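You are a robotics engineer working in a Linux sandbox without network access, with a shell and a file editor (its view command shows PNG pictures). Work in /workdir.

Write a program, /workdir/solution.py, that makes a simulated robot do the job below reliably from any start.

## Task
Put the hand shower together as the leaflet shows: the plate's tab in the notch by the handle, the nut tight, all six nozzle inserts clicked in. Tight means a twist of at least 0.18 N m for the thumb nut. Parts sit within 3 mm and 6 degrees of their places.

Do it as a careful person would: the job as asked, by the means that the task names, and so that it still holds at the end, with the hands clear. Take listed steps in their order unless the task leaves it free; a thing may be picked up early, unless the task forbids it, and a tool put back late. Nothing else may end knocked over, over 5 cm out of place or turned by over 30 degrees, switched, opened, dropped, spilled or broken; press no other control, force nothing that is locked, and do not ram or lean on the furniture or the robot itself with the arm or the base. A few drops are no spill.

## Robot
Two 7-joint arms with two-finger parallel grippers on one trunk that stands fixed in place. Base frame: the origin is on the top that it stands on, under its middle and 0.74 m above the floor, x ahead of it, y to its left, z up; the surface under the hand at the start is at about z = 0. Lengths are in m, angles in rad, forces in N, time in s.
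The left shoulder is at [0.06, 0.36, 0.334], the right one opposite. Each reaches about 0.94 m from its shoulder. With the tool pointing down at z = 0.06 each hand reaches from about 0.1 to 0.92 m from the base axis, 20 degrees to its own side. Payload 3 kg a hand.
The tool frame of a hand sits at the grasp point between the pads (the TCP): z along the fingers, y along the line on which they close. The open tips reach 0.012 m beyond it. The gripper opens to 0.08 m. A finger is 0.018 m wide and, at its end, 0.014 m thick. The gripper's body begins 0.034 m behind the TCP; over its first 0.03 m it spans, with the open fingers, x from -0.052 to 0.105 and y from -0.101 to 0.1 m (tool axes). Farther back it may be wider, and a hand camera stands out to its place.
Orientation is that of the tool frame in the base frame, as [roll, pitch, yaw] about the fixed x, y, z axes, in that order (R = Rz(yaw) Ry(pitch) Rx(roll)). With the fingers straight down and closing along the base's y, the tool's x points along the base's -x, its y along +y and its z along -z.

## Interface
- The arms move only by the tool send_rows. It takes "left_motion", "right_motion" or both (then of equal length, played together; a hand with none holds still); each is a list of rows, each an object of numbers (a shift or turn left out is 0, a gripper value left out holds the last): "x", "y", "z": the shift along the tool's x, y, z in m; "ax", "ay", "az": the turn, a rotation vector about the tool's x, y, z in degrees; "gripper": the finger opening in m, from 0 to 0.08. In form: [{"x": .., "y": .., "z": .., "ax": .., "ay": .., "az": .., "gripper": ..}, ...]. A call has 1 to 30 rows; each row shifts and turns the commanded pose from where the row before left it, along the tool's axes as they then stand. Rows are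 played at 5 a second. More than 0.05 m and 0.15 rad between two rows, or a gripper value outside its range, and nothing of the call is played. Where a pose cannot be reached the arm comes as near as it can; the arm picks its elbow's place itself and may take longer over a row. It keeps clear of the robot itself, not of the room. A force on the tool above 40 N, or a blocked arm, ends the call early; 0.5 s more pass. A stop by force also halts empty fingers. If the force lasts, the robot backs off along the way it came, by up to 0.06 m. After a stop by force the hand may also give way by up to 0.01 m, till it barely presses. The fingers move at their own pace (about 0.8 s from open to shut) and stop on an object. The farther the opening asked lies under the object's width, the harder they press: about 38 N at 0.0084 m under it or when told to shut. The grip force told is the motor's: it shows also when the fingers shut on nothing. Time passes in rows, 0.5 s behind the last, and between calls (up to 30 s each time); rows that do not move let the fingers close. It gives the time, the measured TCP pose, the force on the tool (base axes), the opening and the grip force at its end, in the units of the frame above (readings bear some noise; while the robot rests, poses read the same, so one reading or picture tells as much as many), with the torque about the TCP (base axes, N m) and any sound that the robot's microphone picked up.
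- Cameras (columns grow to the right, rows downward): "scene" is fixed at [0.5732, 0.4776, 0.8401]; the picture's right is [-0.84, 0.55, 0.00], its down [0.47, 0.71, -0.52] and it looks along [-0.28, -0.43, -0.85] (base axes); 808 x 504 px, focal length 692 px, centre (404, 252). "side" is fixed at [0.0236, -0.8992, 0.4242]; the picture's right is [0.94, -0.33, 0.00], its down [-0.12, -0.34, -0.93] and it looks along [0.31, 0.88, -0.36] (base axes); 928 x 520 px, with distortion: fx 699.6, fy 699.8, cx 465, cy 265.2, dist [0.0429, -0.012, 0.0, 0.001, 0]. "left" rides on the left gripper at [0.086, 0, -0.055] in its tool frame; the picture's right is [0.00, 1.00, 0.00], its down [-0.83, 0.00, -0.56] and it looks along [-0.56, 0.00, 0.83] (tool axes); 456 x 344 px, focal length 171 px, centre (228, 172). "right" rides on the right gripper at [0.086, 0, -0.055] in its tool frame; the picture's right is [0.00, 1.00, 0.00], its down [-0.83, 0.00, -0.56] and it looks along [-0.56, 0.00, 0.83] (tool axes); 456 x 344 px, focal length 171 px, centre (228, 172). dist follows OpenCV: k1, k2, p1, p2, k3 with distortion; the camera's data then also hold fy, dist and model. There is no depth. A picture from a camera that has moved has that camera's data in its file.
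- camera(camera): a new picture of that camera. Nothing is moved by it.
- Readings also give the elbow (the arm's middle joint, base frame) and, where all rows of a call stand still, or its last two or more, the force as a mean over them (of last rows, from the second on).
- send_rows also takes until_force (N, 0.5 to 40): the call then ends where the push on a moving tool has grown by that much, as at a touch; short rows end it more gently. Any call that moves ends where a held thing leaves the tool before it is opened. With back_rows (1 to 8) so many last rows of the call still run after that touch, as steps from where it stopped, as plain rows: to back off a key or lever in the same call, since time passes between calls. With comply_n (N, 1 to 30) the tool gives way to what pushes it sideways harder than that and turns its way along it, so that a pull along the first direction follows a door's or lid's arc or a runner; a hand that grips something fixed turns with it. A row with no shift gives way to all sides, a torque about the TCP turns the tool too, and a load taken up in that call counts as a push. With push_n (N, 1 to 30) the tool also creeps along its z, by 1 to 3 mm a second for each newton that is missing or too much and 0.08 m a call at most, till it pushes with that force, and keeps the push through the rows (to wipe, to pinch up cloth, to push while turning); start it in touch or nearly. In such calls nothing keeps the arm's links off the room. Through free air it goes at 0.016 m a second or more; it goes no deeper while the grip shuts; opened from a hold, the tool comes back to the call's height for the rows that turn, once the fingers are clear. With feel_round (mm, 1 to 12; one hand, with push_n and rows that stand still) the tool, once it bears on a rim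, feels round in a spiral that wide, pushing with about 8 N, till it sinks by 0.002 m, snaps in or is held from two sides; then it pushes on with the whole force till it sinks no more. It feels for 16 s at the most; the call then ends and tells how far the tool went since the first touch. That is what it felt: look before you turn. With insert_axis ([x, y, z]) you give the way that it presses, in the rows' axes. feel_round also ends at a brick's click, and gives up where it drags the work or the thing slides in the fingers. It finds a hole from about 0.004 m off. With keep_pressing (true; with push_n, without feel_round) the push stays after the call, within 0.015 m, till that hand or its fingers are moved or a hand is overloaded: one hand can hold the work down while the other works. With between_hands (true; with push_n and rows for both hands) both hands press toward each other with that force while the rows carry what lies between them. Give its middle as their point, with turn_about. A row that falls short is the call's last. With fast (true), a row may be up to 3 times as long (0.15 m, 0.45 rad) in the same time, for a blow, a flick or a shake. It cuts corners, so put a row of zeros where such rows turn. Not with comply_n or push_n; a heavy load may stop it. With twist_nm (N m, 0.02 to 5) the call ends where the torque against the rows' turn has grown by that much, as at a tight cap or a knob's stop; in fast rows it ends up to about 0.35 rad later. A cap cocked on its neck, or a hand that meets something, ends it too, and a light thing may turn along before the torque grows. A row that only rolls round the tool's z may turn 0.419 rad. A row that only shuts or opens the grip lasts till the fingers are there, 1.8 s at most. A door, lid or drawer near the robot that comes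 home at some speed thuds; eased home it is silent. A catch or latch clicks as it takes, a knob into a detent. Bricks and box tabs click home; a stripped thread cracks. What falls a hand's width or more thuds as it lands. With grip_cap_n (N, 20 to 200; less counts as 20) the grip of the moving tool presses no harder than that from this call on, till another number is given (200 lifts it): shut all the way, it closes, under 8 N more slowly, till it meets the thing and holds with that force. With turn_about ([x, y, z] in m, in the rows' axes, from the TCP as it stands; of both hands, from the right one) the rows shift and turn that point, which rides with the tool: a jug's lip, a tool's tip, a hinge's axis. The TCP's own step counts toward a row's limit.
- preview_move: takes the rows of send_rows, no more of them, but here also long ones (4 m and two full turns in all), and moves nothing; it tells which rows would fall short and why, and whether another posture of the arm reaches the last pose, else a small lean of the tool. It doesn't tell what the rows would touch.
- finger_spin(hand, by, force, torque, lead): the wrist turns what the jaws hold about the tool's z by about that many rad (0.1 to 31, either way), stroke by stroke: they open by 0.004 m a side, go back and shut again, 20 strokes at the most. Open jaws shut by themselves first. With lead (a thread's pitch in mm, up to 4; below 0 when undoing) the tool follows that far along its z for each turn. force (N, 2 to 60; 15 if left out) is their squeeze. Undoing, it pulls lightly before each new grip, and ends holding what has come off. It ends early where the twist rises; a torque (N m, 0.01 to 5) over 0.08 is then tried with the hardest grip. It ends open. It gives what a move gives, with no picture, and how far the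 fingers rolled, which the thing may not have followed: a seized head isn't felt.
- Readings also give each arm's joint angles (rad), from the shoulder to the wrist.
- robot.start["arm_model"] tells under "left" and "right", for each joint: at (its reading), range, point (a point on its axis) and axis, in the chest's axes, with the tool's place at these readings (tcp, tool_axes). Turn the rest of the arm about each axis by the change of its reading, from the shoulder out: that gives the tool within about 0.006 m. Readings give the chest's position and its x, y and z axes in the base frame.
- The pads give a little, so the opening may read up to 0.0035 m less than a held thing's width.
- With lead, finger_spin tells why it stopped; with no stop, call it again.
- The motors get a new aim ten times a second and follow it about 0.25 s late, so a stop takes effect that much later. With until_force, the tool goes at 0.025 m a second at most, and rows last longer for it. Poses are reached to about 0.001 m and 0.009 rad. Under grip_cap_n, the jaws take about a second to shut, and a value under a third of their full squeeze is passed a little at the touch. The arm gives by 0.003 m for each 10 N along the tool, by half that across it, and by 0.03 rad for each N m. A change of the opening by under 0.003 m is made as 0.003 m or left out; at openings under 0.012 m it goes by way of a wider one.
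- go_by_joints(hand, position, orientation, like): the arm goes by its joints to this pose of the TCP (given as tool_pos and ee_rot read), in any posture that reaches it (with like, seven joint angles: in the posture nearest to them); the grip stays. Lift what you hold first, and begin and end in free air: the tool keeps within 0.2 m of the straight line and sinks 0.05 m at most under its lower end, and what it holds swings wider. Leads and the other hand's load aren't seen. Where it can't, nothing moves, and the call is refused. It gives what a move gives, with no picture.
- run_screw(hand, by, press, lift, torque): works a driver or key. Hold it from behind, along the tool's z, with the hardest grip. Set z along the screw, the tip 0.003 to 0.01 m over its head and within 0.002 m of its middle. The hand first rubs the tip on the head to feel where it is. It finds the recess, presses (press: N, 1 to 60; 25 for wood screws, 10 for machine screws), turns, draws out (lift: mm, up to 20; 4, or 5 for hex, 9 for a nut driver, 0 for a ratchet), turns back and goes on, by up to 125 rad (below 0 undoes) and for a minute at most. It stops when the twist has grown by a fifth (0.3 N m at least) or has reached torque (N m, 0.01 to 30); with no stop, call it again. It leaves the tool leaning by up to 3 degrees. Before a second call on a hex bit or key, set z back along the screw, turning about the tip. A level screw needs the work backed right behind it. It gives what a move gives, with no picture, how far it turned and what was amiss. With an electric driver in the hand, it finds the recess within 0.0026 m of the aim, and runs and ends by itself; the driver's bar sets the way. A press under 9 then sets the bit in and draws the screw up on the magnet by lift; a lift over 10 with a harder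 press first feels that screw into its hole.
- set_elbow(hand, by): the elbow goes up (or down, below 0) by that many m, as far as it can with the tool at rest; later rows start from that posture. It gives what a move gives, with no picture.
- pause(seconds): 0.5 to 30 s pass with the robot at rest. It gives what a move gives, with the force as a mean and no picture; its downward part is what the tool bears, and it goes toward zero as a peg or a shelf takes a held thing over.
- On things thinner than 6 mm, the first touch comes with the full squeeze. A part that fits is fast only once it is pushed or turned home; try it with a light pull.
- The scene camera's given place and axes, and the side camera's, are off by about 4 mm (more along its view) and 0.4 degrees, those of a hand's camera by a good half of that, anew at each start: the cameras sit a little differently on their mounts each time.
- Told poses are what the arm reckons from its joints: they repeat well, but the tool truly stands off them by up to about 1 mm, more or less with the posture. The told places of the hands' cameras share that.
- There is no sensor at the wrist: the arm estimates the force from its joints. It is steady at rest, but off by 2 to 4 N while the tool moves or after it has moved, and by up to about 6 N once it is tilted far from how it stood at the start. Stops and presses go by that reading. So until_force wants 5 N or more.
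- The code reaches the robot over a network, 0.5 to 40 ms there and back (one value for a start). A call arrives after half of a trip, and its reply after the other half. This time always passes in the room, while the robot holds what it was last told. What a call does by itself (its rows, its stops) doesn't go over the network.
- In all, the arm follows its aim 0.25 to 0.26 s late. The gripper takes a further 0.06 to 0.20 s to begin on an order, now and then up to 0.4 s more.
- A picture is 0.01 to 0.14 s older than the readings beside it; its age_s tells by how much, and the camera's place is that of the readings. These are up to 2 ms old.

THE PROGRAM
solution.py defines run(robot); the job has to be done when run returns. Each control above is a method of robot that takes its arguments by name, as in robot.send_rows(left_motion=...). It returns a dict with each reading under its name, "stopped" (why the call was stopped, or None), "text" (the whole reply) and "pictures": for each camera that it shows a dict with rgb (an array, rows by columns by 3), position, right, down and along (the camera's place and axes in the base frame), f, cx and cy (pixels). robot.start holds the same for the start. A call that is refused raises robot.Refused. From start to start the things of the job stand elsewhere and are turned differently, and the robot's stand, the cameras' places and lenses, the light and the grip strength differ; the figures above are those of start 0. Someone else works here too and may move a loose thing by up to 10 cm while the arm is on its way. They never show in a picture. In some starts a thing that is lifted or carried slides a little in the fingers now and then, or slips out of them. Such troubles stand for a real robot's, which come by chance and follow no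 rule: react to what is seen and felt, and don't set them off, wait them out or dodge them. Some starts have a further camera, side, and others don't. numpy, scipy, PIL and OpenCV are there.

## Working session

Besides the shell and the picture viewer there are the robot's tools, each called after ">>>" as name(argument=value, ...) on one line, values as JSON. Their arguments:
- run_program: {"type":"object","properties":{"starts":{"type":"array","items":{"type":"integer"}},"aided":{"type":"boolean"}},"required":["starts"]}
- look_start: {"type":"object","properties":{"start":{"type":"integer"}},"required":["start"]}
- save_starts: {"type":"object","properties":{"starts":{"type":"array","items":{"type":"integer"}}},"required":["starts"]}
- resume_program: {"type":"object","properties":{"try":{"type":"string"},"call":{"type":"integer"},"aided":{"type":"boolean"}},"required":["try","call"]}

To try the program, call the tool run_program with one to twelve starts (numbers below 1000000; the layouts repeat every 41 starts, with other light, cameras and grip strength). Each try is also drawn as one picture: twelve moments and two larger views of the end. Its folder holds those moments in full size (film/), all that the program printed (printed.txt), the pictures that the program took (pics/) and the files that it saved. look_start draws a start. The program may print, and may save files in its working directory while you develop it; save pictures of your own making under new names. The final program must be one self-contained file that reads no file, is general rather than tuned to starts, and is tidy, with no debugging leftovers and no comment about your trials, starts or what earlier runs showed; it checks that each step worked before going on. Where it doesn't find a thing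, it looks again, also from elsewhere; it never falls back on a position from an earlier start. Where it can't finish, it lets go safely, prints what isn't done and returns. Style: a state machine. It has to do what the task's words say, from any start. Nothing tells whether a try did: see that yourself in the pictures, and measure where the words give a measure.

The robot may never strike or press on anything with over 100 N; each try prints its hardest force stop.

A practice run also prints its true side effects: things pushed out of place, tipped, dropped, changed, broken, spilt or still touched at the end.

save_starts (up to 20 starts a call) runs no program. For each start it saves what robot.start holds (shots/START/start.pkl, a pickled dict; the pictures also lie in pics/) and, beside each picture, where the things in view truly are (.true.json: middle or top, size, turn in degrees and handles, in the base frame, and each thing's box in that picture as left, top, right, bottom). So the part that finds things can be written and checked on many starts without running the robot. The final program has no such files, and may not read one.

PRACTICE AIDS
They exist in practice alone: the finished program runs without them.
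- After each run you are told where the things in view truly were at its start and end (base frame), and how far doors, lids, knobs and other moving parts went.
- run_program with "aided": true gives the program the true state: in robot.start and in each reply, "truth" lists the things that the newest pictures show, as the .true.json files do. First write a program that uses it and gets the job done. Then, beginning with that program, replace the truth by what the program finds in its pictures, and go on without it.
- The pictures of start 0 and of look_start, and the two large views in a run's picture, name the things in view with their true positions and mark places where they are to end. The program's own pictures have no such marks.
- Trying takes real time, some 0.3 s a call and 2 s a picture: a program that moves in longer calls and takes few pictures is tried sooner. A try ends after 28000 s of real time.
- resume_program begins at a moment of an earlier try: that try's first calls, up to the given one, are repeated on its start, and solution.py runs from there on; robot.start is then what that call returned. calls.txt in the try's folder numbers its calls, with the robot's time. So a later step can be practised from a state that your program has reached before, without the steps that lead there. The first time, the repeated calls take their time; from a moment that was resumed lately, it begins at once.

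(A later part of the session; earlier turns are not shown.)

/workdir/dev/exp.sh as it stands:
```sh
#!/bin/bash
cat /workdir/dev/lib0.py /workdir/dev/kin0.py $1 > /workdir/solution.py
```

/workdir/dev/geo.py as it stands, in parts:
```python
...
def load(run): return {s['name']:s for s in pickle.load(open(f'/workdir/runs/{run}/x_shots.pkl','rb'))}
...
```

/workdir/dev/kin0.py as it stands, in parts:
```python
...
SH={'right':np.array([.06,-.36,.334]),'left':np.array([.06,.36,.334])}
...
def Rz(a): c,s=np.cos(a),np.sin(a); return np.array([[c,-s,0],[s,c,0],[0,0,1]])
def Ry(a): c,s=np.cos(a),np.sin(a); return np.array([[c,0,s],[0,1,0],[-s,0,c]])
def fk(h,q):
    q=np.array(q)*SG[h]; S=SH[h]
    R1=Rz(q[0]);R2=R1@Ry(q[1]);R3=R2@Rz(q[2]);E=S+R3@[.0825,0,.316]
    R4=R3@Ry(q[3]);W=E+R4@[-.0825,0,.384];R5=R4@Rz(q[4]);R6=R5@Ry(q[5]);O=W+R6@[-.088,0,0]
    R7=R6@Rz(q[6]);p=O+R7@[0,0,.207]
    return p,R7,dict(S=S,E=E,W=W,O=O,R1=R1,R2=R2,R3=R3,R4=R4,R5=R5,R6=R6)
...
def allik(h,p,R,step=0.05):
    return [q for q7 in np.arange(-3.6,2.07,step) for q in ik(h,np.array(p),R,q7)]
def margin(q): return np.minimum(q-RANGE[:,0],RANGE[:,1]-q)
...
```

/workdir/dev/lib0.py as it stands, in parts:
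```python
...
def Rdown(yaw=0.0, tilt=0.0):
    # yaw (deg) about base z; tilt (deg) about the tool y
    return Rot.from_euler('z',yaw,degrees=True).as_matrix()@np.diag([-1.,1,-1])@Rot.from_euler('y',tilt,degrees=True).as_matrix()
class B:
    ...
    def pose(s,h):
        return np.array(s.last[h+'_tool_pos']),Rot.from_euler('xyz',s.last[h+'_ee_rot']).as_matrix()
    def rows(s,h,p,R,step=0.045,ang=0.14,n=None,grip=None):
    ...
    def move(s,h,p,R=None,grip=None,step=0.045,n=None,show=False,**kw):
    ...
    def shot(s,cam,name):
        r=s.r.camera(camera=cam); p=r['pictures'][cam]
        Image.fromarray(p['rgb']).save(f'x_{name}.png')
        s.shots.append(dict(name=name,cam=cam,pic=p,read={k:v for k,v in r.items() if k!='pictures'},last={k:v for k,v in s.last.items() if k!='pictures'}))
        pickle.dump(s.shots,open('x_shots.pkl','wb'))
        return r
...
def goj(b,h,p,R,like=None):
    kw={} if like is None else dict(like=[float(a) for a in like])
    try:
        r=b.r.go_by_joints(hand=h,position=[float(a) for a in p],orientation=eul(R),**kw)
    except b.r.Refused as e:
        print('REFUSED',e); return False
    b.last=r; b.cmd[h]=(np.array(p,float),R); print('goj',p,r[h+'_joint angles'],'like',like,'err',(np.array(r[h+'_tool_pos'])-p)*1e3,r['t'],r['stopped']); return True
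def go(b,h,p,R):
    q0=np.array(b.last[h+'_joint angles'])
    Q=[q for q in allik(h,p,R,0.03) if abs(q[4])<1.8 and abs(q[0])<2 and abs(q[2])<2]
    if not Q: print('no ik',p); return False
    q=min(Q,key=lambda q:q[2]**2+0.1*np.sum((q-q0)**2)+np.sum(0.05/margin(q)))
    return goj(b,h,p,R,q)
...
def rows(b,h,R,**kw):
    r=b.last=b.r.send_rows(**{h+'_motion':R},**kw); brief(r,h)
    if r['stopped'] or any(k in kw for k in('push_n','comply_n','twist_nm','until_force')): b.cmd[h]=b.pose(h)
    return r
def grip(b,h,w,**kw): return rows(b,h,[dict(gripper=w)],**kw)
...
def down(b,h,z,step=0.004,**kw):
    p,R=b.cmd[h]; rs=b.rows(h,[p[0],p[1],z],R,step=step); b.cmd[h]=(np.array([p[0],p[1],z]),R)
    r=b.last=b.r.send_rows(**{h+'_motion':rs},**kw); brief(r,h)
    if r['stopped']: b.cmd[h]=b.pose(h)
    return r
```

View /workdir/dev/m.png

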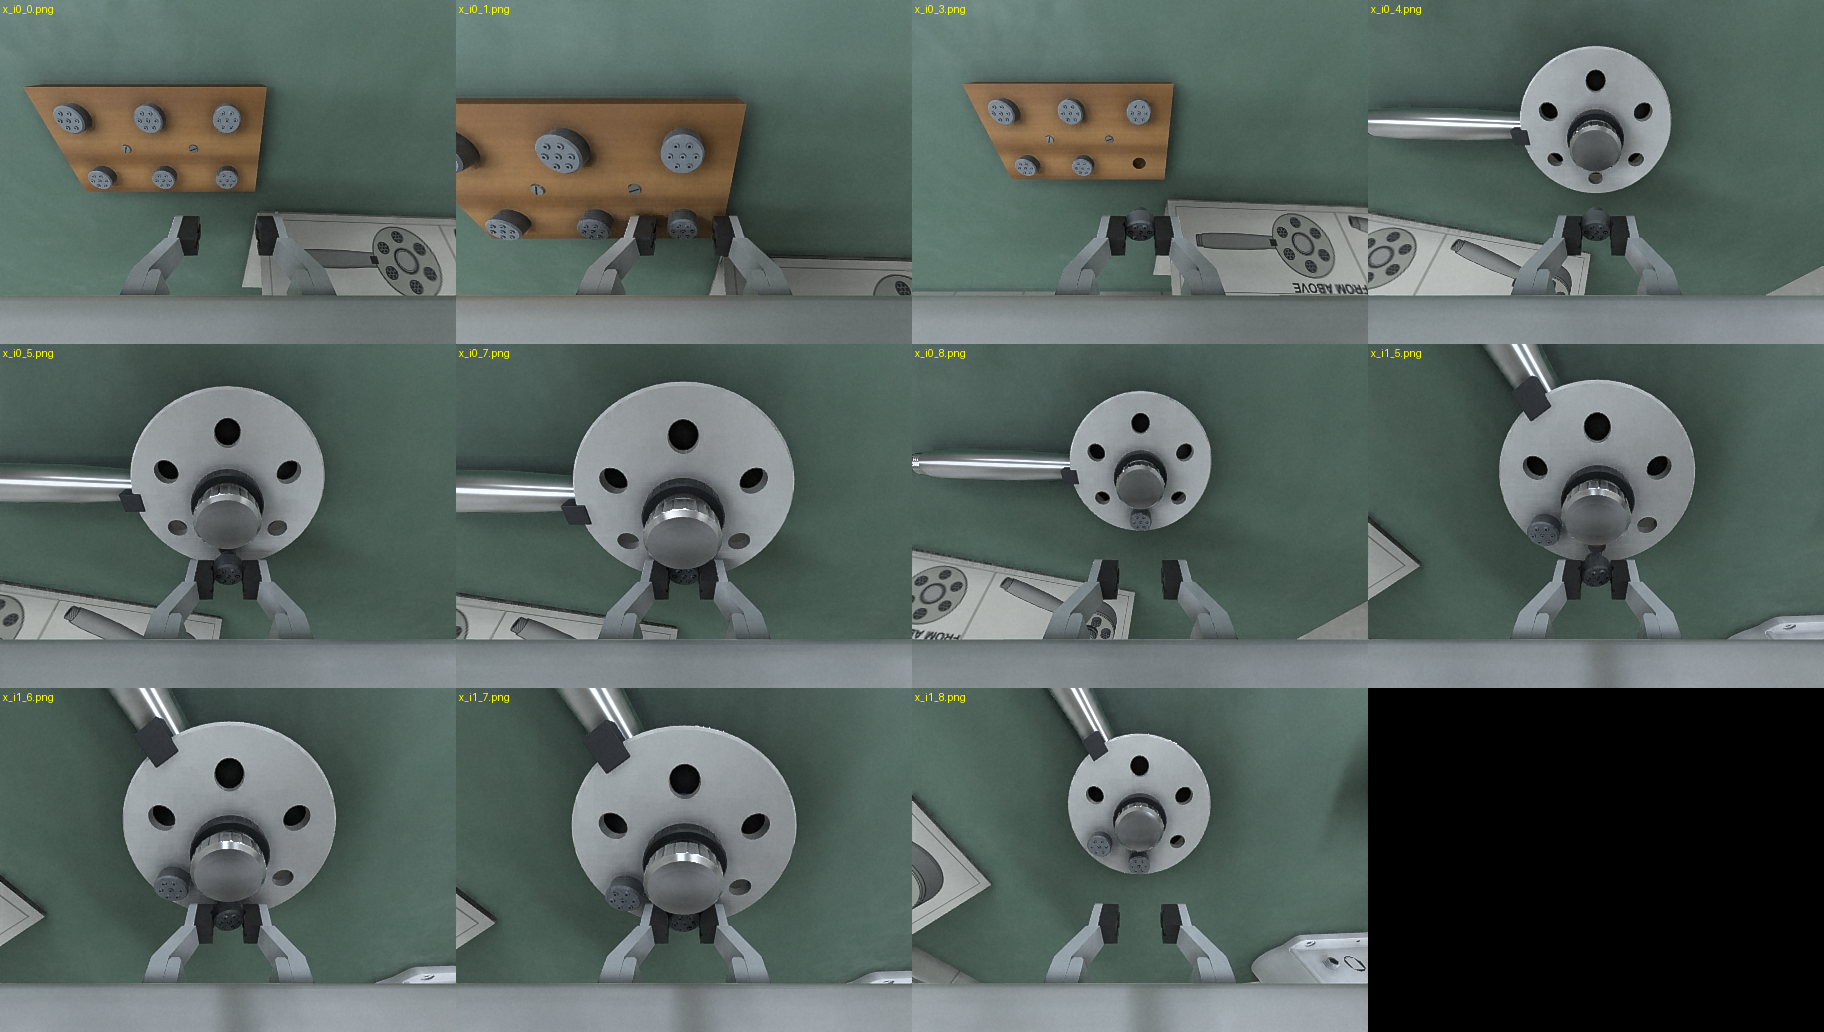

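```bash
cd /workdir; sed -n 146,160p runs/014_start1/calls.txt; cat > dev/e2.py <<'E'
def run(robot):
    b=B(robot); h='right'
    def ins(): print([(t['centre'],t['foot_top_z'],t['tilt']) for t in b.r.camera(camera=h)['truth'] if t['centre'][2]>.025 and t['name'] in('nozzle insert','shower body')])
    for f in (10,14,18,22,26,30):
        r=rows(b,h,[{}]*10,push_n=f); print(r.get('right_mean force'),[k for k in r if 'sound' in k]); ins()
    b.shot(h,'p0')
    grip(b,h,.027); b.cmd[h]=b.pose(h); down(b,h,.07,.02); ins(); grip(b,h,0)
    down(b,h,.055,.002,until_force=8)
    for f in (15,30):
        r=rows(b,h,[{}]*10,push_n=f); ins()
    b.shot(h,'p1')
    b.cmd[h]=b.pose(h); down(b,h,.11,.02); ins()
E
dev/exp.sh dev/e2.py
```

```text
146 278.8 s send_rows
147 278.8 s camera
148 281.2 s send_rows
149 281.2 s camera
150 283.1 s send_rows
151 284.7 s send_rows
152 284.8 s camera
153 284.9 s camera
154 285.9 s send_rows
155 287.0 s send_rows
156 287.0 s camera
157 287.2 s camera
158 289.6 s go_by_joints
159 292.2 s go_by_joints
160 293.3 s send_rows
```

>>> resume_program(try="014_start1", call=153, aided=true)

```text
start 1: the program ran to its end; ended at 311 s after 25 calls; force stops 0; side effects: hs nozzle3 is still touched; picture: runs/015_start1/film.png
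truly, at the start (base frame, m): shower body middle [0.227, -0.261, 0.028], turned -93.0 degrees; flow disc middle [0.109, -0.134, 0.005], turned -118.0 degrees; rotor middle [0.137, -0.061, 0.006], turned -59.0 degrees; face plate middle [0.352, -0.022, 0.01], turned -70.0 degrees; spray ring middle [0.186, 0.015, 0.004], turned -86.0 degrees; nozzle insert middle [0.349, -0.425, 0.015], turned -90.0 degrees; nozzle insert middle [0.349, -0.48, 0.015], turned -90.0 degrees; nozzle insert middle [0.349, -0.535, 0.015], turned -90.0 degrees; nozzle insert middle [0.401, -0.425, 0.015], turned -90.0 degrees; nozzle insert middle [0.401, -0.48, 0.015], turned -90.0 degrees; nozzle insert middle [0.401, -0.535, 0.015], turned -90.0 degrees; thumb nut middle [0.236, -0.49, 0.006], turned -104.0 degrees; leaflet middle [0.567, -0.185, 0.133], turned -93.0 degrees
truly, at the end (base frame, m): shower body middle [0.279, -0.087, 0.041], turned -90.0 degrees; face plate middle [0.277, -0.02, 0.063], turned -75.0 degrees; spray ring middle [0.274, -0.017, 0.067], turned -91.0 degrees; nozzle insert middle [0.349, -0.425, 0.015], turned -90.0 degrees; nozzle insert middle [0.349, -0.48, 0.015], turned -90.0 degrees; nozzle insert middle [0.349, -0.535, 0.015], turned -90.0 degrees; nozzle insert middle [0.308, -0.008, 0.085], turned -76.0 degrees; nozzle insert middle [0.401, -0.48, 0.015], turned -90.0 degrees; nozzle insert middle [0.401, -0.535, 0.015], turned -90.0 degrees; thumb nut middle [0.271, -0.018, 0.078], turned 144.0 degrees; leaflet middle [0.567, -0.185, 0.133], turned -93.0 degrees
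-0.14, -0.05] w 0.0185 g 26.0 []
[-1.63, -0.2, 9.37] []
[([0.288, -0.089, 0.028], [0.0, 0.057], 0), ([0.306, -0.008, 0.042], [0.033, 0.05], 0)]
    right 290.0 [0.3072, -0.0082, 0.0537] F [-1.7, -0.8, 14.3] T [-0.02, 0.01, -0.04] w 0.0185 g 25.1 []
[-1.41, -1.23, 13.73] []
[([0.288, -0.089, 0.028], [0.0, 0.057], 0), ([0.306, -0.008, 0.042], [0.033, 0.05], 0)]
    right 292.6 [0.3076, -0.0082, 0.0527] F [-1.4, -2.6, 14.8] T [0.05, -0.17, 0.01] w 0.0185 g 25.5 ['heard: snap']
[-2.62, -2.98, 16.86] []
[([0.288, -0.089, 0.028], [0.0, 0.057], 0), ([0.306, -0.008, 0.041], [0.032, 0.049], 0)]
    right 295.1 [0.3078, -0.008, 0.0522] F [-3.0, -4.8, 22.9] T [-0.04, 0.06, -0.07] w 0.0185 g 26.1 []
[-2.27, -4.2, 21.62] []
[([0.289, -0.089, 0.028], [0.0, 0.057], 0), ([0.306, -0.008, 0.04], [0.032, 0.049], 0)]
    right 297.7 [0.3078, -0.0078, 0.052] F [-2.5, -4.5, 24.9] T [-0.08, 0.05, -0.04] w 0.0185 g 25.9 []
[-3.16, -5.08, 25.8] []
[([0.289, -0.089, 0.028], [0.0, 0.057], 0), ([0.306, -0.008, 0.04], [0.032, 0.049], 0)]
    right 300.2 [0.3079, -0.0076, 0.052] F [-2.9, -3.5, 29.9] T [-0.15, 0.09, -0.06] w 0.0185 g 26.3 []
[-2.98, -3.69, 29.85] []
[([0.289, -0.089, 0.028], [0.0, 0.057], 0), ([0.306, -0.007, 0.04], [0.032, 0.049], 0)]
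    right 301.8 [0.3078, -0.0078, 0.0521] F [-1.7, -1.2, 0.9] T [0.0, -0.24, -0.11] w 0.0275 g 0.1 []
    right 302.5 [0.3069, -0.0094, 0.0593] F [-1.1, -1.5, 0.0] T [0.19, -0.17, -0.19] w 0.0275 g 0.1 []
[([0.289, -0.088, 0.028], [0.0, 0.057], 0), ([0.307, -0.007, 0.041], [0.032, 0.049], 0)]
    right 303.7 [0.307, -0.0094, 0.0592] F [-1.0, -1.6, 0.1] T [0.19, -0.18, -0.19] w 0.018 g 26.0 []
    right 304.9 [0.3072, -0.0092, 0.0592] F [-1.5, -0.6, 0.8] T [0.09, -0.23, -0.09] w 0.018 g 25.8 ["stopped in row 3 (right hand): the force on the tool changed by as much as was asked; the commanded pose now lies on the row's line, as far along as the tool got"]
    right 307.4 [0.3075, -0.0084, 0.0589] F [0.2, -1.9, 12.0] T [-0.04, -0.18, -0.08] w 0.018 g 25.5 []
[([0.289, -0.088, 0.028], [0.0, 0.057], 0), ([0.307, -0.008, 0.041], [0.032, 0.049], 0)]
    right 309.9 [0.3082, -0.0079, 0.0541] F [-3.6, -3.4, 30.9] T [-0.2, -0.12, 0.05] w 0.0183 g 26.1 []
[([0.289, -0.088, 0.028], [0.0, 0.057], 0), ([0.308, -0.008, 0.041], [0.032, 0.049], 0)]
    right 311.3 [0.3071, -0.0093, 0.0996] F [-0.3, -0.1, -3.1] T [0.19, -0.14, -0.08] w 0.0183 g 25.9 ['heard: pop']
[([0.279, -0.087, 0.043], [-0.02, 0.105], 20), ([0.308, -0.008, 0.085], [0.074, 0.097], 21)]
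```

```bash
cd /workdir; head -12 runs/015_start1/printed.txt | cut -c1-300
```

```text
    right 287.5 [0.3071, -0.0084, 0.0538] F [0.2, -0.2, 9.1] T [-0.11, -0.14, -0.05] w 0.0185 g 26.0 []
[-1.63, -0.2, 9.37] []
[([0.288, -0.089, 0.028], [0.0, 0.057], 0), ([0.306, -0.008, 0.042], [0.033, 0.05], 0)]
    right 290.0 [0.3072, -0.0082, 0.0537] F [-1.7, -0.8, 14.3] T [-0.02, 0.01, -0.04] w 0.0185 g 25.1 []
[-1.41, -1.23, 13.73] []
[([0.288, -0.089, 0.028], [0.0, 0.057], 0), ([0.306, -0.008, 0.042], [0.033, 0.05], 0)]
    right 292.6 [0.3076, -0.0082, 0.0527] F [-1.4, -2.6, 14.8] T [0.05, -0.17, 0.01] w 0.0185 g 25.5 ['heard: snap']
[-2.62, -2.98, 16.86] []
[([0.288, -0.089, 0.028], [0.0, 0.057], 0), ([0.306, -0.008, 0.041], [0.032, 0.049], 0)]
    right 295.1 [0.3078, -0.008, 0.0522] F [-3.0, -4.8, 22.9] T [-0.04, 0.06, -0.07] w 0.0185 g 26.1 []
[-2.27, -4.2, 21.62] []
[([0.289, -0.089, 0.028], [0.0, 0.057], 0), ([0.306, -0.008, 0.04], [0.032, 0.049], 0)]
```

```bash
cd /workdir; cat > dev/e2.py <<'E'
def run(robot):
    b=B(robot); h='right'
    def tt():
        T={t['name']:t for t in b.r.camera(camera=h)['truth']}
        print('        nut',T['thumb nut']['centre'],T['thumb nut']['yaw'],'body',T['shower body']['yaw'],'rel',(T['shower body']['yaw']-T['thumb nut']['yaw'])%360)
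    def roll(n,a,**kw):
        r=b.last=robot.send_rows(right_motion=[dict(az=a)]*n+[{}]*0,**kw)
        print(r['t'],'q7',r['right_joint angles'][6],r['right_tool_pos'],r['right_force'],'Tz',r['right_wrist_torque'][2],r['right_width'],(r['stopped'] or '')[:60],r.get('heard'))
        return r
    assert go(b,h,[.2695,-.0195,.0655],Rdown(150))
    grip(b,h,0.0,grip_cap_n=200); roll(6,0,push_n=20); tt()
    roll(10,20,push_n=20); tt()
    grip(b,h,0.046)
    assert go(b,h,[.2695,-.0195,.0648],Rdown(150))
    grip(b,h,0.0,grip_cap_n=200); roll(6,0,push_n=25); tt()
    for k in range(18):
        r=roll(2,5,push_n=25); 
        if k%2: tt()
        if r['stopped']: break
E
dev/exp.sh dev/e2.py
```

```text
(no output)
```

>>> resume_program(try="012_start1", call=127, aided=true)

```text
start 1: the program ran to its end; ended at 295 s after 38 calls; force stops 0; side effects: hs dial is still touched; hs nut is still touched; picture: runs/016_start1/film.png
truly, at the start (base frame, m): shower body middle [0.227, -0.261, 0.028], turned -93.0 degrees; flow disc middle [0.109, -0.134, 0.005], turned -118.0 degrees; rotor middle [0.137, -0.061, 0.006], turned -59.0 degrees; face plate middle [0.352, -0.022, 0.01], turned -70.0 degrees; spray ring middle [0.186, 0.015, 0.004], turned -86.0 degrees; nozzle insert middle [0.349, -0.425, 0.015], turned -90.0 degrees; nozzle insert middle [0.349, -0.48, 0.015], turned -90.0 degrees; nozzle insert middle [0.349, -0.535, 0.015], turned -90.0 degrees; nozzle insert middle [0.401, -0.425, 0.015], turned -90.0 degrees; nozzle insert middle [0.401, -0.48, 0.015], turned -90.0 degrees; nozzle insert middle [0.401, -0.535, 0.015], turned -90.0 degrees; thumb nut middle [0.236, -0.49, 0.006], turned -104.0 degrees; leaflet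 middle [0.567, -0.185, 0.133], turned -93.0 degrees
truly, at the end (base frame, m): shower body middle [0.245, -0.085, 0.028], turned -110.0 degrees; flow disc middle [0.27, -0.017, 0.016], turned -174.0 degrees; face plate middle [0.269, -0.02, 0.039], turned -111.0 degrees; spray ring middle [0.271, -0.017, 0.044], turned 129.0 degrees; nozzle insert middle [0.349, -0.425, 0.015], turned -90.0 degrees; nozzle insert middle [0.349, -0.48, 0.015], turned -90.0 degrees; nozzle insert middle [0.349, -0.535, 0.015], turned -90.0 degrees; nozzle insert middle [0.401, -0.425, 0.015], turned -90.0 degrees; nozzle insert middle [0.401, -0.48, 0.015], turned -90.0 degrees; nozzle insert middle [0.401, -0.535, 0.015], turned -90.0 degrees; thumb nut middle [0.27, -0.017, 0.057], turned 141.0 degrees; leaflet middle [0.567, -0.185, 0.133], turned -93.0 degrees
   right 269.6 [0.2706, -0.0197, 0.0604] F [-2.0, 0.8, 0.1] T [-0.13, -0.14, -0.03] w 0.046 g 0.0 []
goj [0.2695, -0.0195, 0.0648] [0.937, 0.201, 0.068, 2.71, -0.063, 0.23, -1.553] like [ 1.003  0.202  0.014  2.71  -0.012  0.229 -1.59 ] err [ 0.4 -0.2  0.3] 274.4 None
    right 275.9 [0.2699, -0.0196, 0.0651] F [-1.4, -0.7, 0.9] T [0.01, -0.26, -0.13] w 0.033 g 25.7 []
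277.6 q7 -1.546 [0.2698, -0.0185, 0.0605] [-5.3, -4.6, 26.3] Tz -0.01 0.033  None
        nut [0.269, -0.018, 0.057] -39.0 body -76.0 rel 323.0
278.6 q7 -1.395 [0.2699, -0.0184, 0.0604] [-4.4, -5.3, 25.9] Tz 0.0 0.033  None
279.5 q7 -1.246 [0.27, -0.0183, 0.0604] [-5.9, -4.6, 25.4] Tz 0.11 0.033  None
        nut [0.269, -0.018, 0.057] -59.0 body -76.0 rel 343.0
280.4 q7 -1.094 [0.27, -0.0182, 0.0604] [-6.0, -4.6, 22.9] Tz 0.01 0.033  None
281.4 q7 -0.946 [0.2707, -0.018, 0.0601] [-1.0, -1.6, 21.4] Tz 0.03 0.033  None
        nut [0.27, -0.018, 0.057] -79.0 body -76.0 rel 3.0
282.3 q7 -0.796 [0.2707, -0.0179, 0.0601] [-2.5, -3.1, 23.2] Tz 0.13 0.033  None
283.2 q7 -0.649 [0.2707, -0.0179, 0.0601] [-1.4, -3.8, 27.5] Tz 0.05 0.033  None
        nut [0.27, -0.018, 0.057] -99.0 body -76.0 rel 23.0
284.2 q7 -0.496 [0.2708, -0.0178, 0.0601] [-1.9, -2.7, 25.6] Tz 0.02 0.033  None
285.1 q7 -0.354 [0.2708, -0.0176, 0.06] [-2.6, -3.8, 25.4] Tz 0.23 0.033  None
        nut [0.27, -0.017, 0.057] -118.0 body -77.0 rel 41.0
286.1 q7 -0.201 [0.2712, -0.0166, 0.0601] [0.0, -1.7, 23.7] Tz 0.18 0.033  None
287.0 q7 -0.047 [0.2712, -0.0164, 0.0601] [-1.5, -1.3, 24.9] Tz 0.2 0.033  None
        nut [0.27, -0.016, 0.057] -138.0 body -94.0 rel 44.0
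287.9 q7 0.108 [0.2712, -0.0167, 0.0601] [-0.9, -1.1, 24.8] Tz 0.13 0.033  None
288.9 q7 0.258 [0.2713, -0.0168, 0.0601] [-2.9, -2.2, 29.8] Tz 0.19 0.033  None
        nut [0.27, -0.017, 0.057] -159.0 body -103.0 rel 56.0
289.9 q7 0.408 [0.2713, -0.017, 0.0601] [-1.7, -0.3, 26.6] Tz 0.14 0.033  None
290.8 q7 0.559 [0.2713, -0.017, 0.0601] [0.0, 0.5, 25.8] Tz 0.1 0.033  None
        nut [0.27, -0.017, 0.057] -179.0 body -105.0 rel 74.0
291.8 q7 0.716 [0.2715, -0.0174, 0.0604] [2.3, 0.3, 24.3] Tz 0.04 0.033  None
292.9 q7 0.862 [0.2713, -0.0172, 0.0603] [-1.8, -0.2, 25.4] Tz 0.06 0.033  None
        nut [0.27, -0.017, 0.057] 161.0 body -108.0 rel 91.0
293.9 q7 1.016 [0.2713, -0.0173, 0.0604] [-0.3, -0.3, 24.6] Tz -0.03 0.033  None
294.8 q7 1.164 [0.2713, -0.0173, 0.0603] [-2.0, -0.1, 26.1] Tz 0.04 0.033  None
        nut [0.27, -0.017, 0.057] 141.0 body -110.0 rel 109.0
```

```bash
cd /workdir; head -20 runs/016_start1/printed.txt | cut -c1-200
```

```text
goj [0.2695, -0.0195, 0.0655] [0.955, 0.199, 0.054, 2.709, -0.049, 0.237, -1.56] like [ 0.945  0.2    0.062  2.711 -0.054  0.232 -1.56 ] err [-0.2  0.1 -0.1] 261.5 None
    right 263.3 [0.2693, -0.0195, 0.0654] F [-1.0, -0.2, 2.0] T [-0.01, 0.0, -0.08] w 0.033 g 25.9 []
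265.1 q7 -1.56 [0.2697, -0.019, 0.0636] [-3.5, -2.4, 18.1] Tz 0.05 0.033  None
        nut [0.27, -0.019, 0.058] 161.0 body -75.0 rel 124.0
268.2 q7 1.484 [0.2707, -0.0196, 0.0604] [-2.2, -6.0, 22.8] Tz 0.0 0.033  None
        nut [0.269, -0.018, 0.057] -38.0 body -76.0 rel 322.0
    right 269.6 [0.2706, -0.0197, 0.0604] F [-2.0, 0.8, 0.1] T [-0.13, -0.14, -0.03] w 0.046 g 0.0 []
goj [0.2695, -0.0195, 0.0648] [0.937, 0.201, 0.068, 2.71, -0.063, 0.23, -1.553] like [ 1.003  0.202  0.014  2.71  -0.012  0.229 -1.59 ] err [ 0.4 -0.2  0.3] 274.4 None
    right 275.9 [0.2699, -0.0196, 0.0651] F [-1.4, -0.7, 0.9] T [0.01, -0.26, -0.13] w 0.033 g 25.7 []
277.6 q7 -1.546 [0.2698, -0.0185, 0.0605] [-5.3, -4.6, 26.3] Tz -0.01 0.033  None
        nut [0.269, -0.018, 0.057] -39.0 body -76.0 rel 323.0
278.6 q7 -1.395 [0.2699, -0.0184, 0.0604] [-4.4, -5.3, 25.9] Tz 0.0 0.033  None
279.5 q7 -1.246 [0.27, -0.0183, 0.0604] [-5.9, -4.6, 25.4] Tz 0.11 0.033  None
        nut [0.269, -0.018, 0.057] -59.0 body -76.0 rel 343.0
280.4 q7 -1.094 [0.27, -0.0182, 0.0604] [-6.0, -4.6, 22.9] Tz 0.01 0.033  None
281.4 q7 -0.946 [0.2707, -0.018, 0.0601] [-1.0, -1.6, 21.4] Tz 0.03 0.033  None
        nut [0.27, -0.018, 0.057] -79.0 body -76.0 rel 3.0
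282.3 q7 -0.796 [0.2707, -0.0179, 0.0601] [-2.5, -3.1, 23.2] Tz 0.13 0.033  None
283.2 q7 -0.649 [0.2707, -0.0179, 0.0601] [-1.4, -3.8, 27.5] Tz 0.05 0.033  None
        nut [0.27, -0.018, 0.057] -99.0 body -76.0 rel 23.0
```

```bash
cd /workdir; cut -c1-260 runs/006_start13/printed.txt | head -40; sed -n '/^def run/,$p' runs/006_start13/solution.py; python -c "
import pickle
d=pickle.load(open('shots/0/start.pkl','rb'));print(list(d))"
```

```text
left to [0.45 0.25 0.36] err mm [ 0.2  0.5 -0.3] deg [0. 0. 0.] F [-0.2, -0.5, 0.2] w 0.08 stop None t 2.7 []
{'stopped': None, 'text': 'right hand would fall short: row 5, 6, 7, 8 (row 5: joint 2, 4 at its end (1 is at the shoulder); short by 0.038 m and 0.209 rad; another posture of the arm reaches the last pose)', 'right hand would fall short': 'row 5, 6, 7, 8 (row
right hand would fall short: row 4, 5, 6, 7, 8 (row 4: the arm would meet the robot's body; short by 0.039 m and 0.0 rad; another posture of the arm reaches the last pose)
right hand would fall short: row 4, 5, 6, 7, 8 (row 4: the arm would meet the robot's body; short by 0.039 m and 0.157 rad; another posture of the arm reaches the last pose)
right to [ 0.317 -0.666  0.2  ] err mm [-0.4  0.1  0.3] deg [ 0.17  0.   -0.01] F [-0.8, 0.3, 0.4] w 0.08 stop None t 4.2 []
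goj [-1.555, 0.236, 0.815, 2.642, 2.667, -0.374, 0.569] like [-1.563  0.24   0.833  2.645  2.64  -0.376  0.6  ] err [-0.225  0.172  0.3  ] 8.6 chest axes: [[1.0, 0.0, 0.0], [0.0, 1.0, 0.0], [0.0, 0.0, 1.0]]
t: 8.6
left_tool_pos: [0.4502, 0.249, 0.3596]
left_ee_rot: [3.142, 0.0, 3.142]
left_force: [-0.1, 0.2, 0.3]
left_wrist_torque: [0.02, -0.19, 0.0]
left_width: 0.08
left_finger_force: 0.0
left_joint angles: [0.429, -0.463, -0.138, 2.464, -0.068, 1.136, 0.335]
left_elbow: [0.0031, 0.399, 0.6529]
right_tool_pos: [0.2269, -0.559, 0.0903]
right_ee_rot: [-3.138, 0.0, -0.876]
right_force: [0.5, -0.7, -0.4]
right_wrist_torque: [0.01, -0.1, -0.2]
right_width: 0.08
right_finger_force: 0.1
right_joint angles: [-1.555, 0.236, 0.815, 2.642, 2.667, -0.374, 0.569]
right_elbow: [0.1219, -0.488, 0.6279]
chest position: [-0.0001, 0.0001, 0.3339]
chest axes: [[1.0, 0.0, 0.0], [0.0, 1.0, 0.0], [0.0, 0.0, 1.0]]
-89 0.117 0 right hand would fall short: row 12, 13, 14 (row 12: the arm would meet the robot's body; short by 0.006 m and 0.0 rad; no clear posture reaches the last pose from here; it does with the tool turned by [0.524, 0.017, 0.0] rad about the base axes)
-89 0.117 10 right hand would fall short: row 13, 14 (row 13: the arm would meet the robot's body; short by 0.008 m and 0.0 rad; no clear posture reaches the last pose from here; it does with the tool turned by [0.367, 0.367, 0.07] rad about the base axes)
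-89 0.117 20 right hand would fall short: row 14 (row 14: the arm would meet the robot's body; short by 0.008 m and 0.0 rad; no clear posture reaches the last pose from here; it does with the tool turned by [0.175, 0.175, 0.07] rad about the base axes)
-89 0.14 0 right hand would fall short: row 14 (row 14: the arm would meet the robot's body; short by 0.003 m and 0.0 rad; no clear posture reaches the last pose from here; it does with the tool turned by [0.175, 0.192, 0.0] rad about the base axes)
-89 0.14 10 every row is in reach
-89 0.14 20 right hand would fall short: row 4 (row 4: joint 5, 6 at its end (1 is at the shoulder); short by 0.017 m and 0.087 rad; another posture of the arm reaches the last pose)
-89 0.17 0 every row is in reach
-89 0.17 10 every row is in reach
-89 0.17 20 right hand would fall short: row 4, 5, 6 (row 4: joint 5, 6 at its end (1 is at the shoulder); short by 0.041 m and 0.175 rad; another posture of the arm reaches the last pose)
-65 0.117 0 right hand would fall short: row 12, 13, 14 (row 12: the arm would meet the robot's body; short by 0.01 m and 0.0 rad; no clear posture reaches the last pose from here; it does with the tool turned by [0.471, 0.227, 0.0] rad about the base axes)
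-65 0.117 10 right hand would fall short: row 13, 14 (row 13: the arm would meet the robot's body; short by 0.011 m and 0.0 rad; no clear posture reaches the last pose from here; it does with the tool turned by [0.175, 0.489, 0.07] rad about the base axes)
-65 0.117 20 right hand would fall short: row 14 (row 14: the arm would meet the robot's body; short by 0.011 m and 0.0 rad; no clear posture reaches the last pose from here; it does with the tool turned by [0.087, 0.244, 0.07] rad about the base axes)
-65 0.14 0 right hand would fall short: row 14 (row 14: the arm would meet the robot's body; short by 0.006 m and 0.0 rad; no clear posture reaches the last pose from here; it does with the tool turned by [0.087, 0.244, 0.0] rad about the base axes)
-65 0.14 10 every row is in reach
-65 0.14 20 right hand would fall short: row 4 (row 4: joint 5, 6 at its end (1 is at the shoulder); short by 0.009 m and 0.052 rad; another posture of the arm reaches the last pose)
def run(robot):
    b=B(robot)
    b.move('left',[0.45,0.25,0.36])
    r=prev(b,'right',at(-60,0.14,0.02),radial(-60,10)); print(r)
    r=prev(b,'right',[0.22,-0.234,0.05],Rdown(0)); print(r['text'])
    r=prev(b,'right',[0.22,-0.234,0.05],Rdown(90)); print(r['text'])
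    b.move('right',at(-50,0.40,0.2))
    p=at(-50,0.26,0.09);R=radial(-50,0)
    Q=[q for q in allik('right',p,R) if q[4]>2 and abs(q[2])<1]
    q=max(Q,key=lambda q:margin(q).min())
    goj(b,'right',p,R,q); print(b.last['text'])
    b.shot('right','a');b.shot('side','a_side')
    for az in(-89,-65,-45,-3):
        for r in(0.117,0.14,0.17):
            for tilt in(0,10,20):
                rows=b.rows('right',at(az,r+0.1,0.06),radial(az,tilt),n=4); c=b.cmd['right']; b.cmd['right']=(at(az,r+0.1,0.06),radial(az,tilt))
                rows+=b.rows('right',at(az,r,0.015),radial(az,tilt),n=10); b.cmd['right']=c
                print(az,r,tilt,robot.preview_move(right_motion=rows)['text'])
['stopped', 'text', 't', 'left_tool_pos', 'left_ee_rot', 'left_force', 'left_wrist_torque', 'left_width', 'left_finger_force', 'left_joint angles', 'left_elbow', 'right_tool_pos', 'right_ee_rot', 'right_force', 'right_wrist_torque', 'right_width', 'right_finger_force', 'right_joint angles', 'right_elbow', 'chest position', 'chest axes', 'pictures', 'arm_model']
```

```bash
cd /workdir/dev; cat > t6.py <<'E'
from lib0 import *
from kin0 import *
def pose(az,r,z,lean,tw):
    a=np.radians(az);p=np.array([.06+r*np.cos(a),-.36+r*np.sin(a),z])
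    return p,Rz(a)@Ry(np.radians(lean))@Rdown(180+tw)
for r in(.117,.13,.15,.2,.25):
  for lean in(0,10,20):
    s=''
    for tw in range(-180,180,30):
        p,R=pose(-50,r,.0135,lean,tw)
        Q=[q for q in allik('right',p,R,.04) if abs(q[0])<2.5 and abs(q[2])<2]
        s+=' %5.2f'%max([margin(q).min() for q in Q]) if Q else '   -  '
    print(r,lean,s)
p,R=pose(-50,.125,.0135,10,30);print(R[:,2])
for q in allik('right',p,R,.1):
    if abs(q[2])<2: print(q,np.linalg.norm(fk('right',q)[2]['W'][:2]-SH['right'][:2]).round(3))
E
python t6.py
```

```text
0.117 0   0.04  0.04  0.04  0.04  0.04  0.04  0.04  0.04  0.04  0.04  0.04  0.04
0.117 10   0.15  0.15  0.15  0.15  0.15  0.15  0.15  0.15  0.15  0.15  0.15  0.15
0.117 20   0.26  0.26  0.26  0.26  0.26  0.26  0.26  0.26  0.26  0.26  0.26  0.26
0.13 0   0.07  0.07  0.07  0.07  0.07  0.07  0.07  0.07  0.07  0.07  0.07  0.07
0.13 10   0.19  0.18  0.18  0.18  0.18  0.18  0.18  0.18  0.18  0.18  0.18  0.18
0.13 20   0.28  0.28  0.28  0.28  0.28  0.28  0.28  0.28  0.28  0.28  0.28  0.28
0.15 0   0.12  0.12  0.12  0.12  0.12  0.12  0.12  0.12  0.12  0.12  0.12  0.12
0.15 10   0.23  0.23  0.23  0.23  0.23  0.23  0.23  0.23  0.23  0.23  0.23  0.23
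0.15 20   0.23  0.23  0.23  0.23  0.23  0.23  0.23  0.23  0.23  0.23  0.23  0.23
0.2 0   0.25  0.25  0.25  0.25  0.25  0.25  0.25  0.25  0.25  0.25  0.25  0.25
0.2 10   0.32  0.32  0.32  0.32  0.32  0.32  0.32  0.32  0.32  0.32  0.32  0.32
0.2 20   0.13  0.13  0.13  0.13  0.13  0.13  0.12  0.13  0.13  0.13  0.13  0.13
0.25 0   0.38  0.38  0.38  0.38  0.38  0.38  0.38  0.38  0.38  0.38  0.38  0.38
0.25 10   0.21  0.21  0.22  0.22  0.22  0.22  0.21  0.22  0.22  0.22  0.22  0.21
0.25 20   0.27  0.27  0.27  0.27  0.27  0.26  0.26  0.27  0.27  0.26  0.26  0.27
[-0.112  0.133 -0.985]
[-1.322  0.308 -0.046  3.023 -2.053  0.077 -2.1  ] 0.183
[-1.198  0.321 -0.133  3.002 -2.117  0.04  -2.   ] 0.19
[-1.113  0.333 -0.185  2.981 -2.185  0.013 -1.9  ] 0.198
[-1.054  0.345 -0.214  2.961 -2.254 -0.008 -1.8  ] 0.204
[-1.01   0.356 -0.227  2.942 -2.323 -0.024 -1.7  ] 0.211
[-0.978  0.365 -0.228  2.924 -2.393 -0.037 -1.6  ] 0.216
[-0.954  0.373 -0.222  2.908 -2.463 -0.047 -1.5  ] 0.222
[-0.936  0.38  -0.211  2.893 -2.533 -0.056 -1.4  ] 0.227
[-0.922  0.385 -0.195  2.879 -2.603 -0.063 -1.3  ] 0.231
[-0.911  0.39  -0.175  2.867 -2.673 -0.068 -1.2  ] 0.235
[-0.902  0.394 -0.153  2.856 -2.742 -0.073 -1.1  ] 0.238
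[-0.895  0.398 -0.129  2.847 -2.812 -0.076 -1.   ] 0.241
[-0.854  0.399  0.116  2.843  2.848 -0.078 -0.1  ] 0.243
[-0.848  0.396  0.141  2.851  2.779 -0.075  0.   ] 0.24
[-0.84   0.393  0.164  2.861  2.71  -0.071  0.1  ] 0.237
[-0.83   0.388  0.185  2.872  2.64  -0.066  0.2  ] 0.233
[-0.817  0.383  0.203  2.885  2.57  -0.06   0.3  ] 0.229
[-0.801  0.376  0.217  2.899  2.5   -0.052  0.4  ] 0.224
[-0.78   0.369  0.226  2.915  2.43  -0.043  0.5  ] 0.219
[-0.753  0.361  0.229  2.932  2.36  -0.031  0.6  ] 0.214
[-0.716  0.351  0.222  2.95   2.29  -0.017  0.7  ] 0.208
[-0.666  0.34   0.203  2.97   2.221  0.001  0.8  ] 0.201
[-0.596  0.327  0.164  2.99   2.153  0.025  0.9  ] 0.194
[-0.495  0.315  0.097  3.012  2.086  0.056  1.   ] 0.187
[-0.346  0.304 -0.013  3.034  2.023  0.099  1.1  ] 0.179
```

```bash
cd /workdir; cat > dev/e2.py <<'E'
import re
def pose(az,r,z,lean,tw):
    a=np.radians(az);p=np.array([.06+r*np.cos(a),-.36+r*np.sin(a),z])
    return p,Rz(a)@Ry(np.radians(lean))@Rdown(180+tw)
def run(robot):
    b=B(robot); h='right'
    b.move('left',[0.45,0.25,0.36])
    b.move(h,pose(-50,.4,.2,0,0)[0])
    p,R=pose(-50,.24,.09,0,0)
    Q=[q for q in allik('right',p,R) if q[4]>2 and abs(q[2])<1]
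    goj(b,h,p,R,max(Q,key=lambda q:margin(q).min()))
    out=[]
    for az,z in((-50,.0135),(-88,.0135),(-50,.05)):
      for lean in(0,8,16):
        s=''
        for tw in(-90,-60,-45,-30,-15,0,15,30,45,60):
            c=b.cmd[h]
            a=pose(az,.2,z+.01,lean,tw); rs=b.rows(h,*a,n=8,ang=1); b.cmd[h]=a
            if np.abs([[r['ax'],r['ay'],r['az']] for r in rs]).max()>50: pass
            a=pose(az,.17,z,lean,tw); rs+=b.rows(h,*a,n=2); b.cmd[h]=a
            rs+=b.rows(h,*pose(az,.09,z,lean,tw),n=20); b.cmd[h]=c
            t=robot.preview_move(right_motion=rs)['text']
            m=re.search(r'\(row (\d+): ([^;(]*).*?short by ([\d.]+) m and ([\d.]+)',t)
            if m:
                k=int(m[1]); r=.17-(k-10)*.004+float(m[3]); s+=' %.3f%s'%(r,'B' if 'body' in m[2] else 'j') if k>10 else '  e%d%s '%(k,m[2][:1]); out.append((az,z,lean,tw,k,r,t))
            else: s+='  ok '
        print(az,z,lean,s)
    pickle.dump(out,open('x_probe.pkl','wb'))
E
dev/exp.sh dev/e2.py
```

```text
(no output)
```

>>> run_program(starts=[13], aided=true)

```text
start 13: the program ran to its end; ended at 9 s after 93 calls; force stops 0; side effects: none; picture: runs/017_start13/film.png
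truly, at the start (base frame, m): shower body middle [0.2, -0.243, 0.028], turned -90.0 degrees; flow disc middle [0.069, -0.083, 0.005], turned -110.0 degrees; rotor middle [0.089, 0.004, 0.006], turned -87.0 degrees; face plate middle [0.298, 0.043, 0.01], turned -58.0 degrees; spray ring middle [0.115, 0.167, 0.004], turned -88.0 degrees; nozzle insert middle [0.299, -0.375, 0.015], turned -90.0 degrees; nozzle insert middle [0.299, -0.43, 0.015], turned -90.0 degrees; nozzle insert middle [0.299, -0.485, 0.015], turned -90.0 degrees; nozzle insert middle [0.351, -0.375, 0.015], turned -90.0 degrees; nozzle insert middle [0.351, -0.43, 0.015], turned -90.0 degrees; nozzle insert middle [0.351, -0.485, 0.015], turned -90.0 degrees; thumb nut middle [0.063, -0.478, 0.006], turned -52.0 degrees; leaflet middle [0.544, -0.113, 0.133], turned -93.0 degrees
truly, at the end (base frame, m): shower body middle [0.2, -0.243, 0.028], turned -90.0 degrees; flow disc middle [0.069, -0.083, 0.005], turned -110.0 degrees; rotor middle [0.089, 0.004, 0.006], turned -87.0 degrees; face plate middle [0.298, 0.043, 0.01], turned -58.0 degrees; spray ring middle [0.115, 0.167, 0.004], turned -88.0 degrees; nozzle insert middle [0.299, -0.375, 0.015], turned -90.0 degrees; nozzle insert middle [0.299, -0.43, 0.015], turned -90.0 degrees; nozzle insert middle [0.299, -0.485, 0.015], turned -90.0 degrees; nozzle insert middle [0.351, -0.375, 0.015], turned -90.0 degrees; nozzle insert middle [0.351, -0.43, 0.015], turned -90.0 degrees; nozzle insert middle [0.351, -0.485, 0.015], turned -90.0 degrees; thumb nut middle [0.063, -0.478, 0.006], turned -52.0 degrees
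left to [0.45 0.25 0.36] err mm [ 0.2  0.5 -0.3] deg [0. 0. 0.] F [-0.2, -0.5, 0.2] w 0.08 stop None t 2.7 []
right to [ 0.317 -0.666  0.2  ] err mm [-0.4  0.1  0.3] deg [ 0.17  0.   -0.01] F [-0.8, 0.3, 0.4] w 0.08 stop None t 4.2 []
goj [ 0.214 -0.544  0.09 ] [-1.607, 0.194, 0.878, 2.705, 2.681, -0.344, 0.571] like [-1.68   0.212  0.968  2.714  2.614 -0.351  0.65 ] err [0.031 0.451 0.   ] 8.6 None
-50 0.0135 0   e9t   e10t  0.150B 0.146B 0.149B 0.146B 0.150B 0.150B 0.170B  e10t 
-50 0.0135 8   e9t  0.170B 0.142B 0.138B 0.142B 0.138B 0.142B 0.138B 0.158B  e10t 
-50 0.0135 16   e10t  0.161B 0.134B 0.130B 0.134B 0.130B 0.134B 0.130B 0.146B 0.166B
-88 0.0135 0   e9t   e10t   e10t  0.154B 0.142B 0.142B 0.142B 0.146B 0.165B  e10t 
-88 0.0135 8   e10t   e10t  0.165B 0.146B 0.134B 0.134B 0.137B 0.134B 0.150B  e10t 
-88 0.0135 16   e10t  0.164B 0.156B 0.140B 0.129B 0.126B 0.130B 0.126B 0.141B 0.162B
-50 0.05 0   e9t   e10t  0.150B 0.146B 0.149B 0.146B 0.150B 0.146B 0.169B  e10t 
-50 0.05 8   e9t  0.170B 0.142B 0.138B 0.142B 0.138B 0.142B 0.138B 0.158B  e10t 
-50 0.05 16   e10t  0.161B 0.134B 0.130B 0.134B 0.130B 0.134B 0.130B 0.146B 0.166B
```

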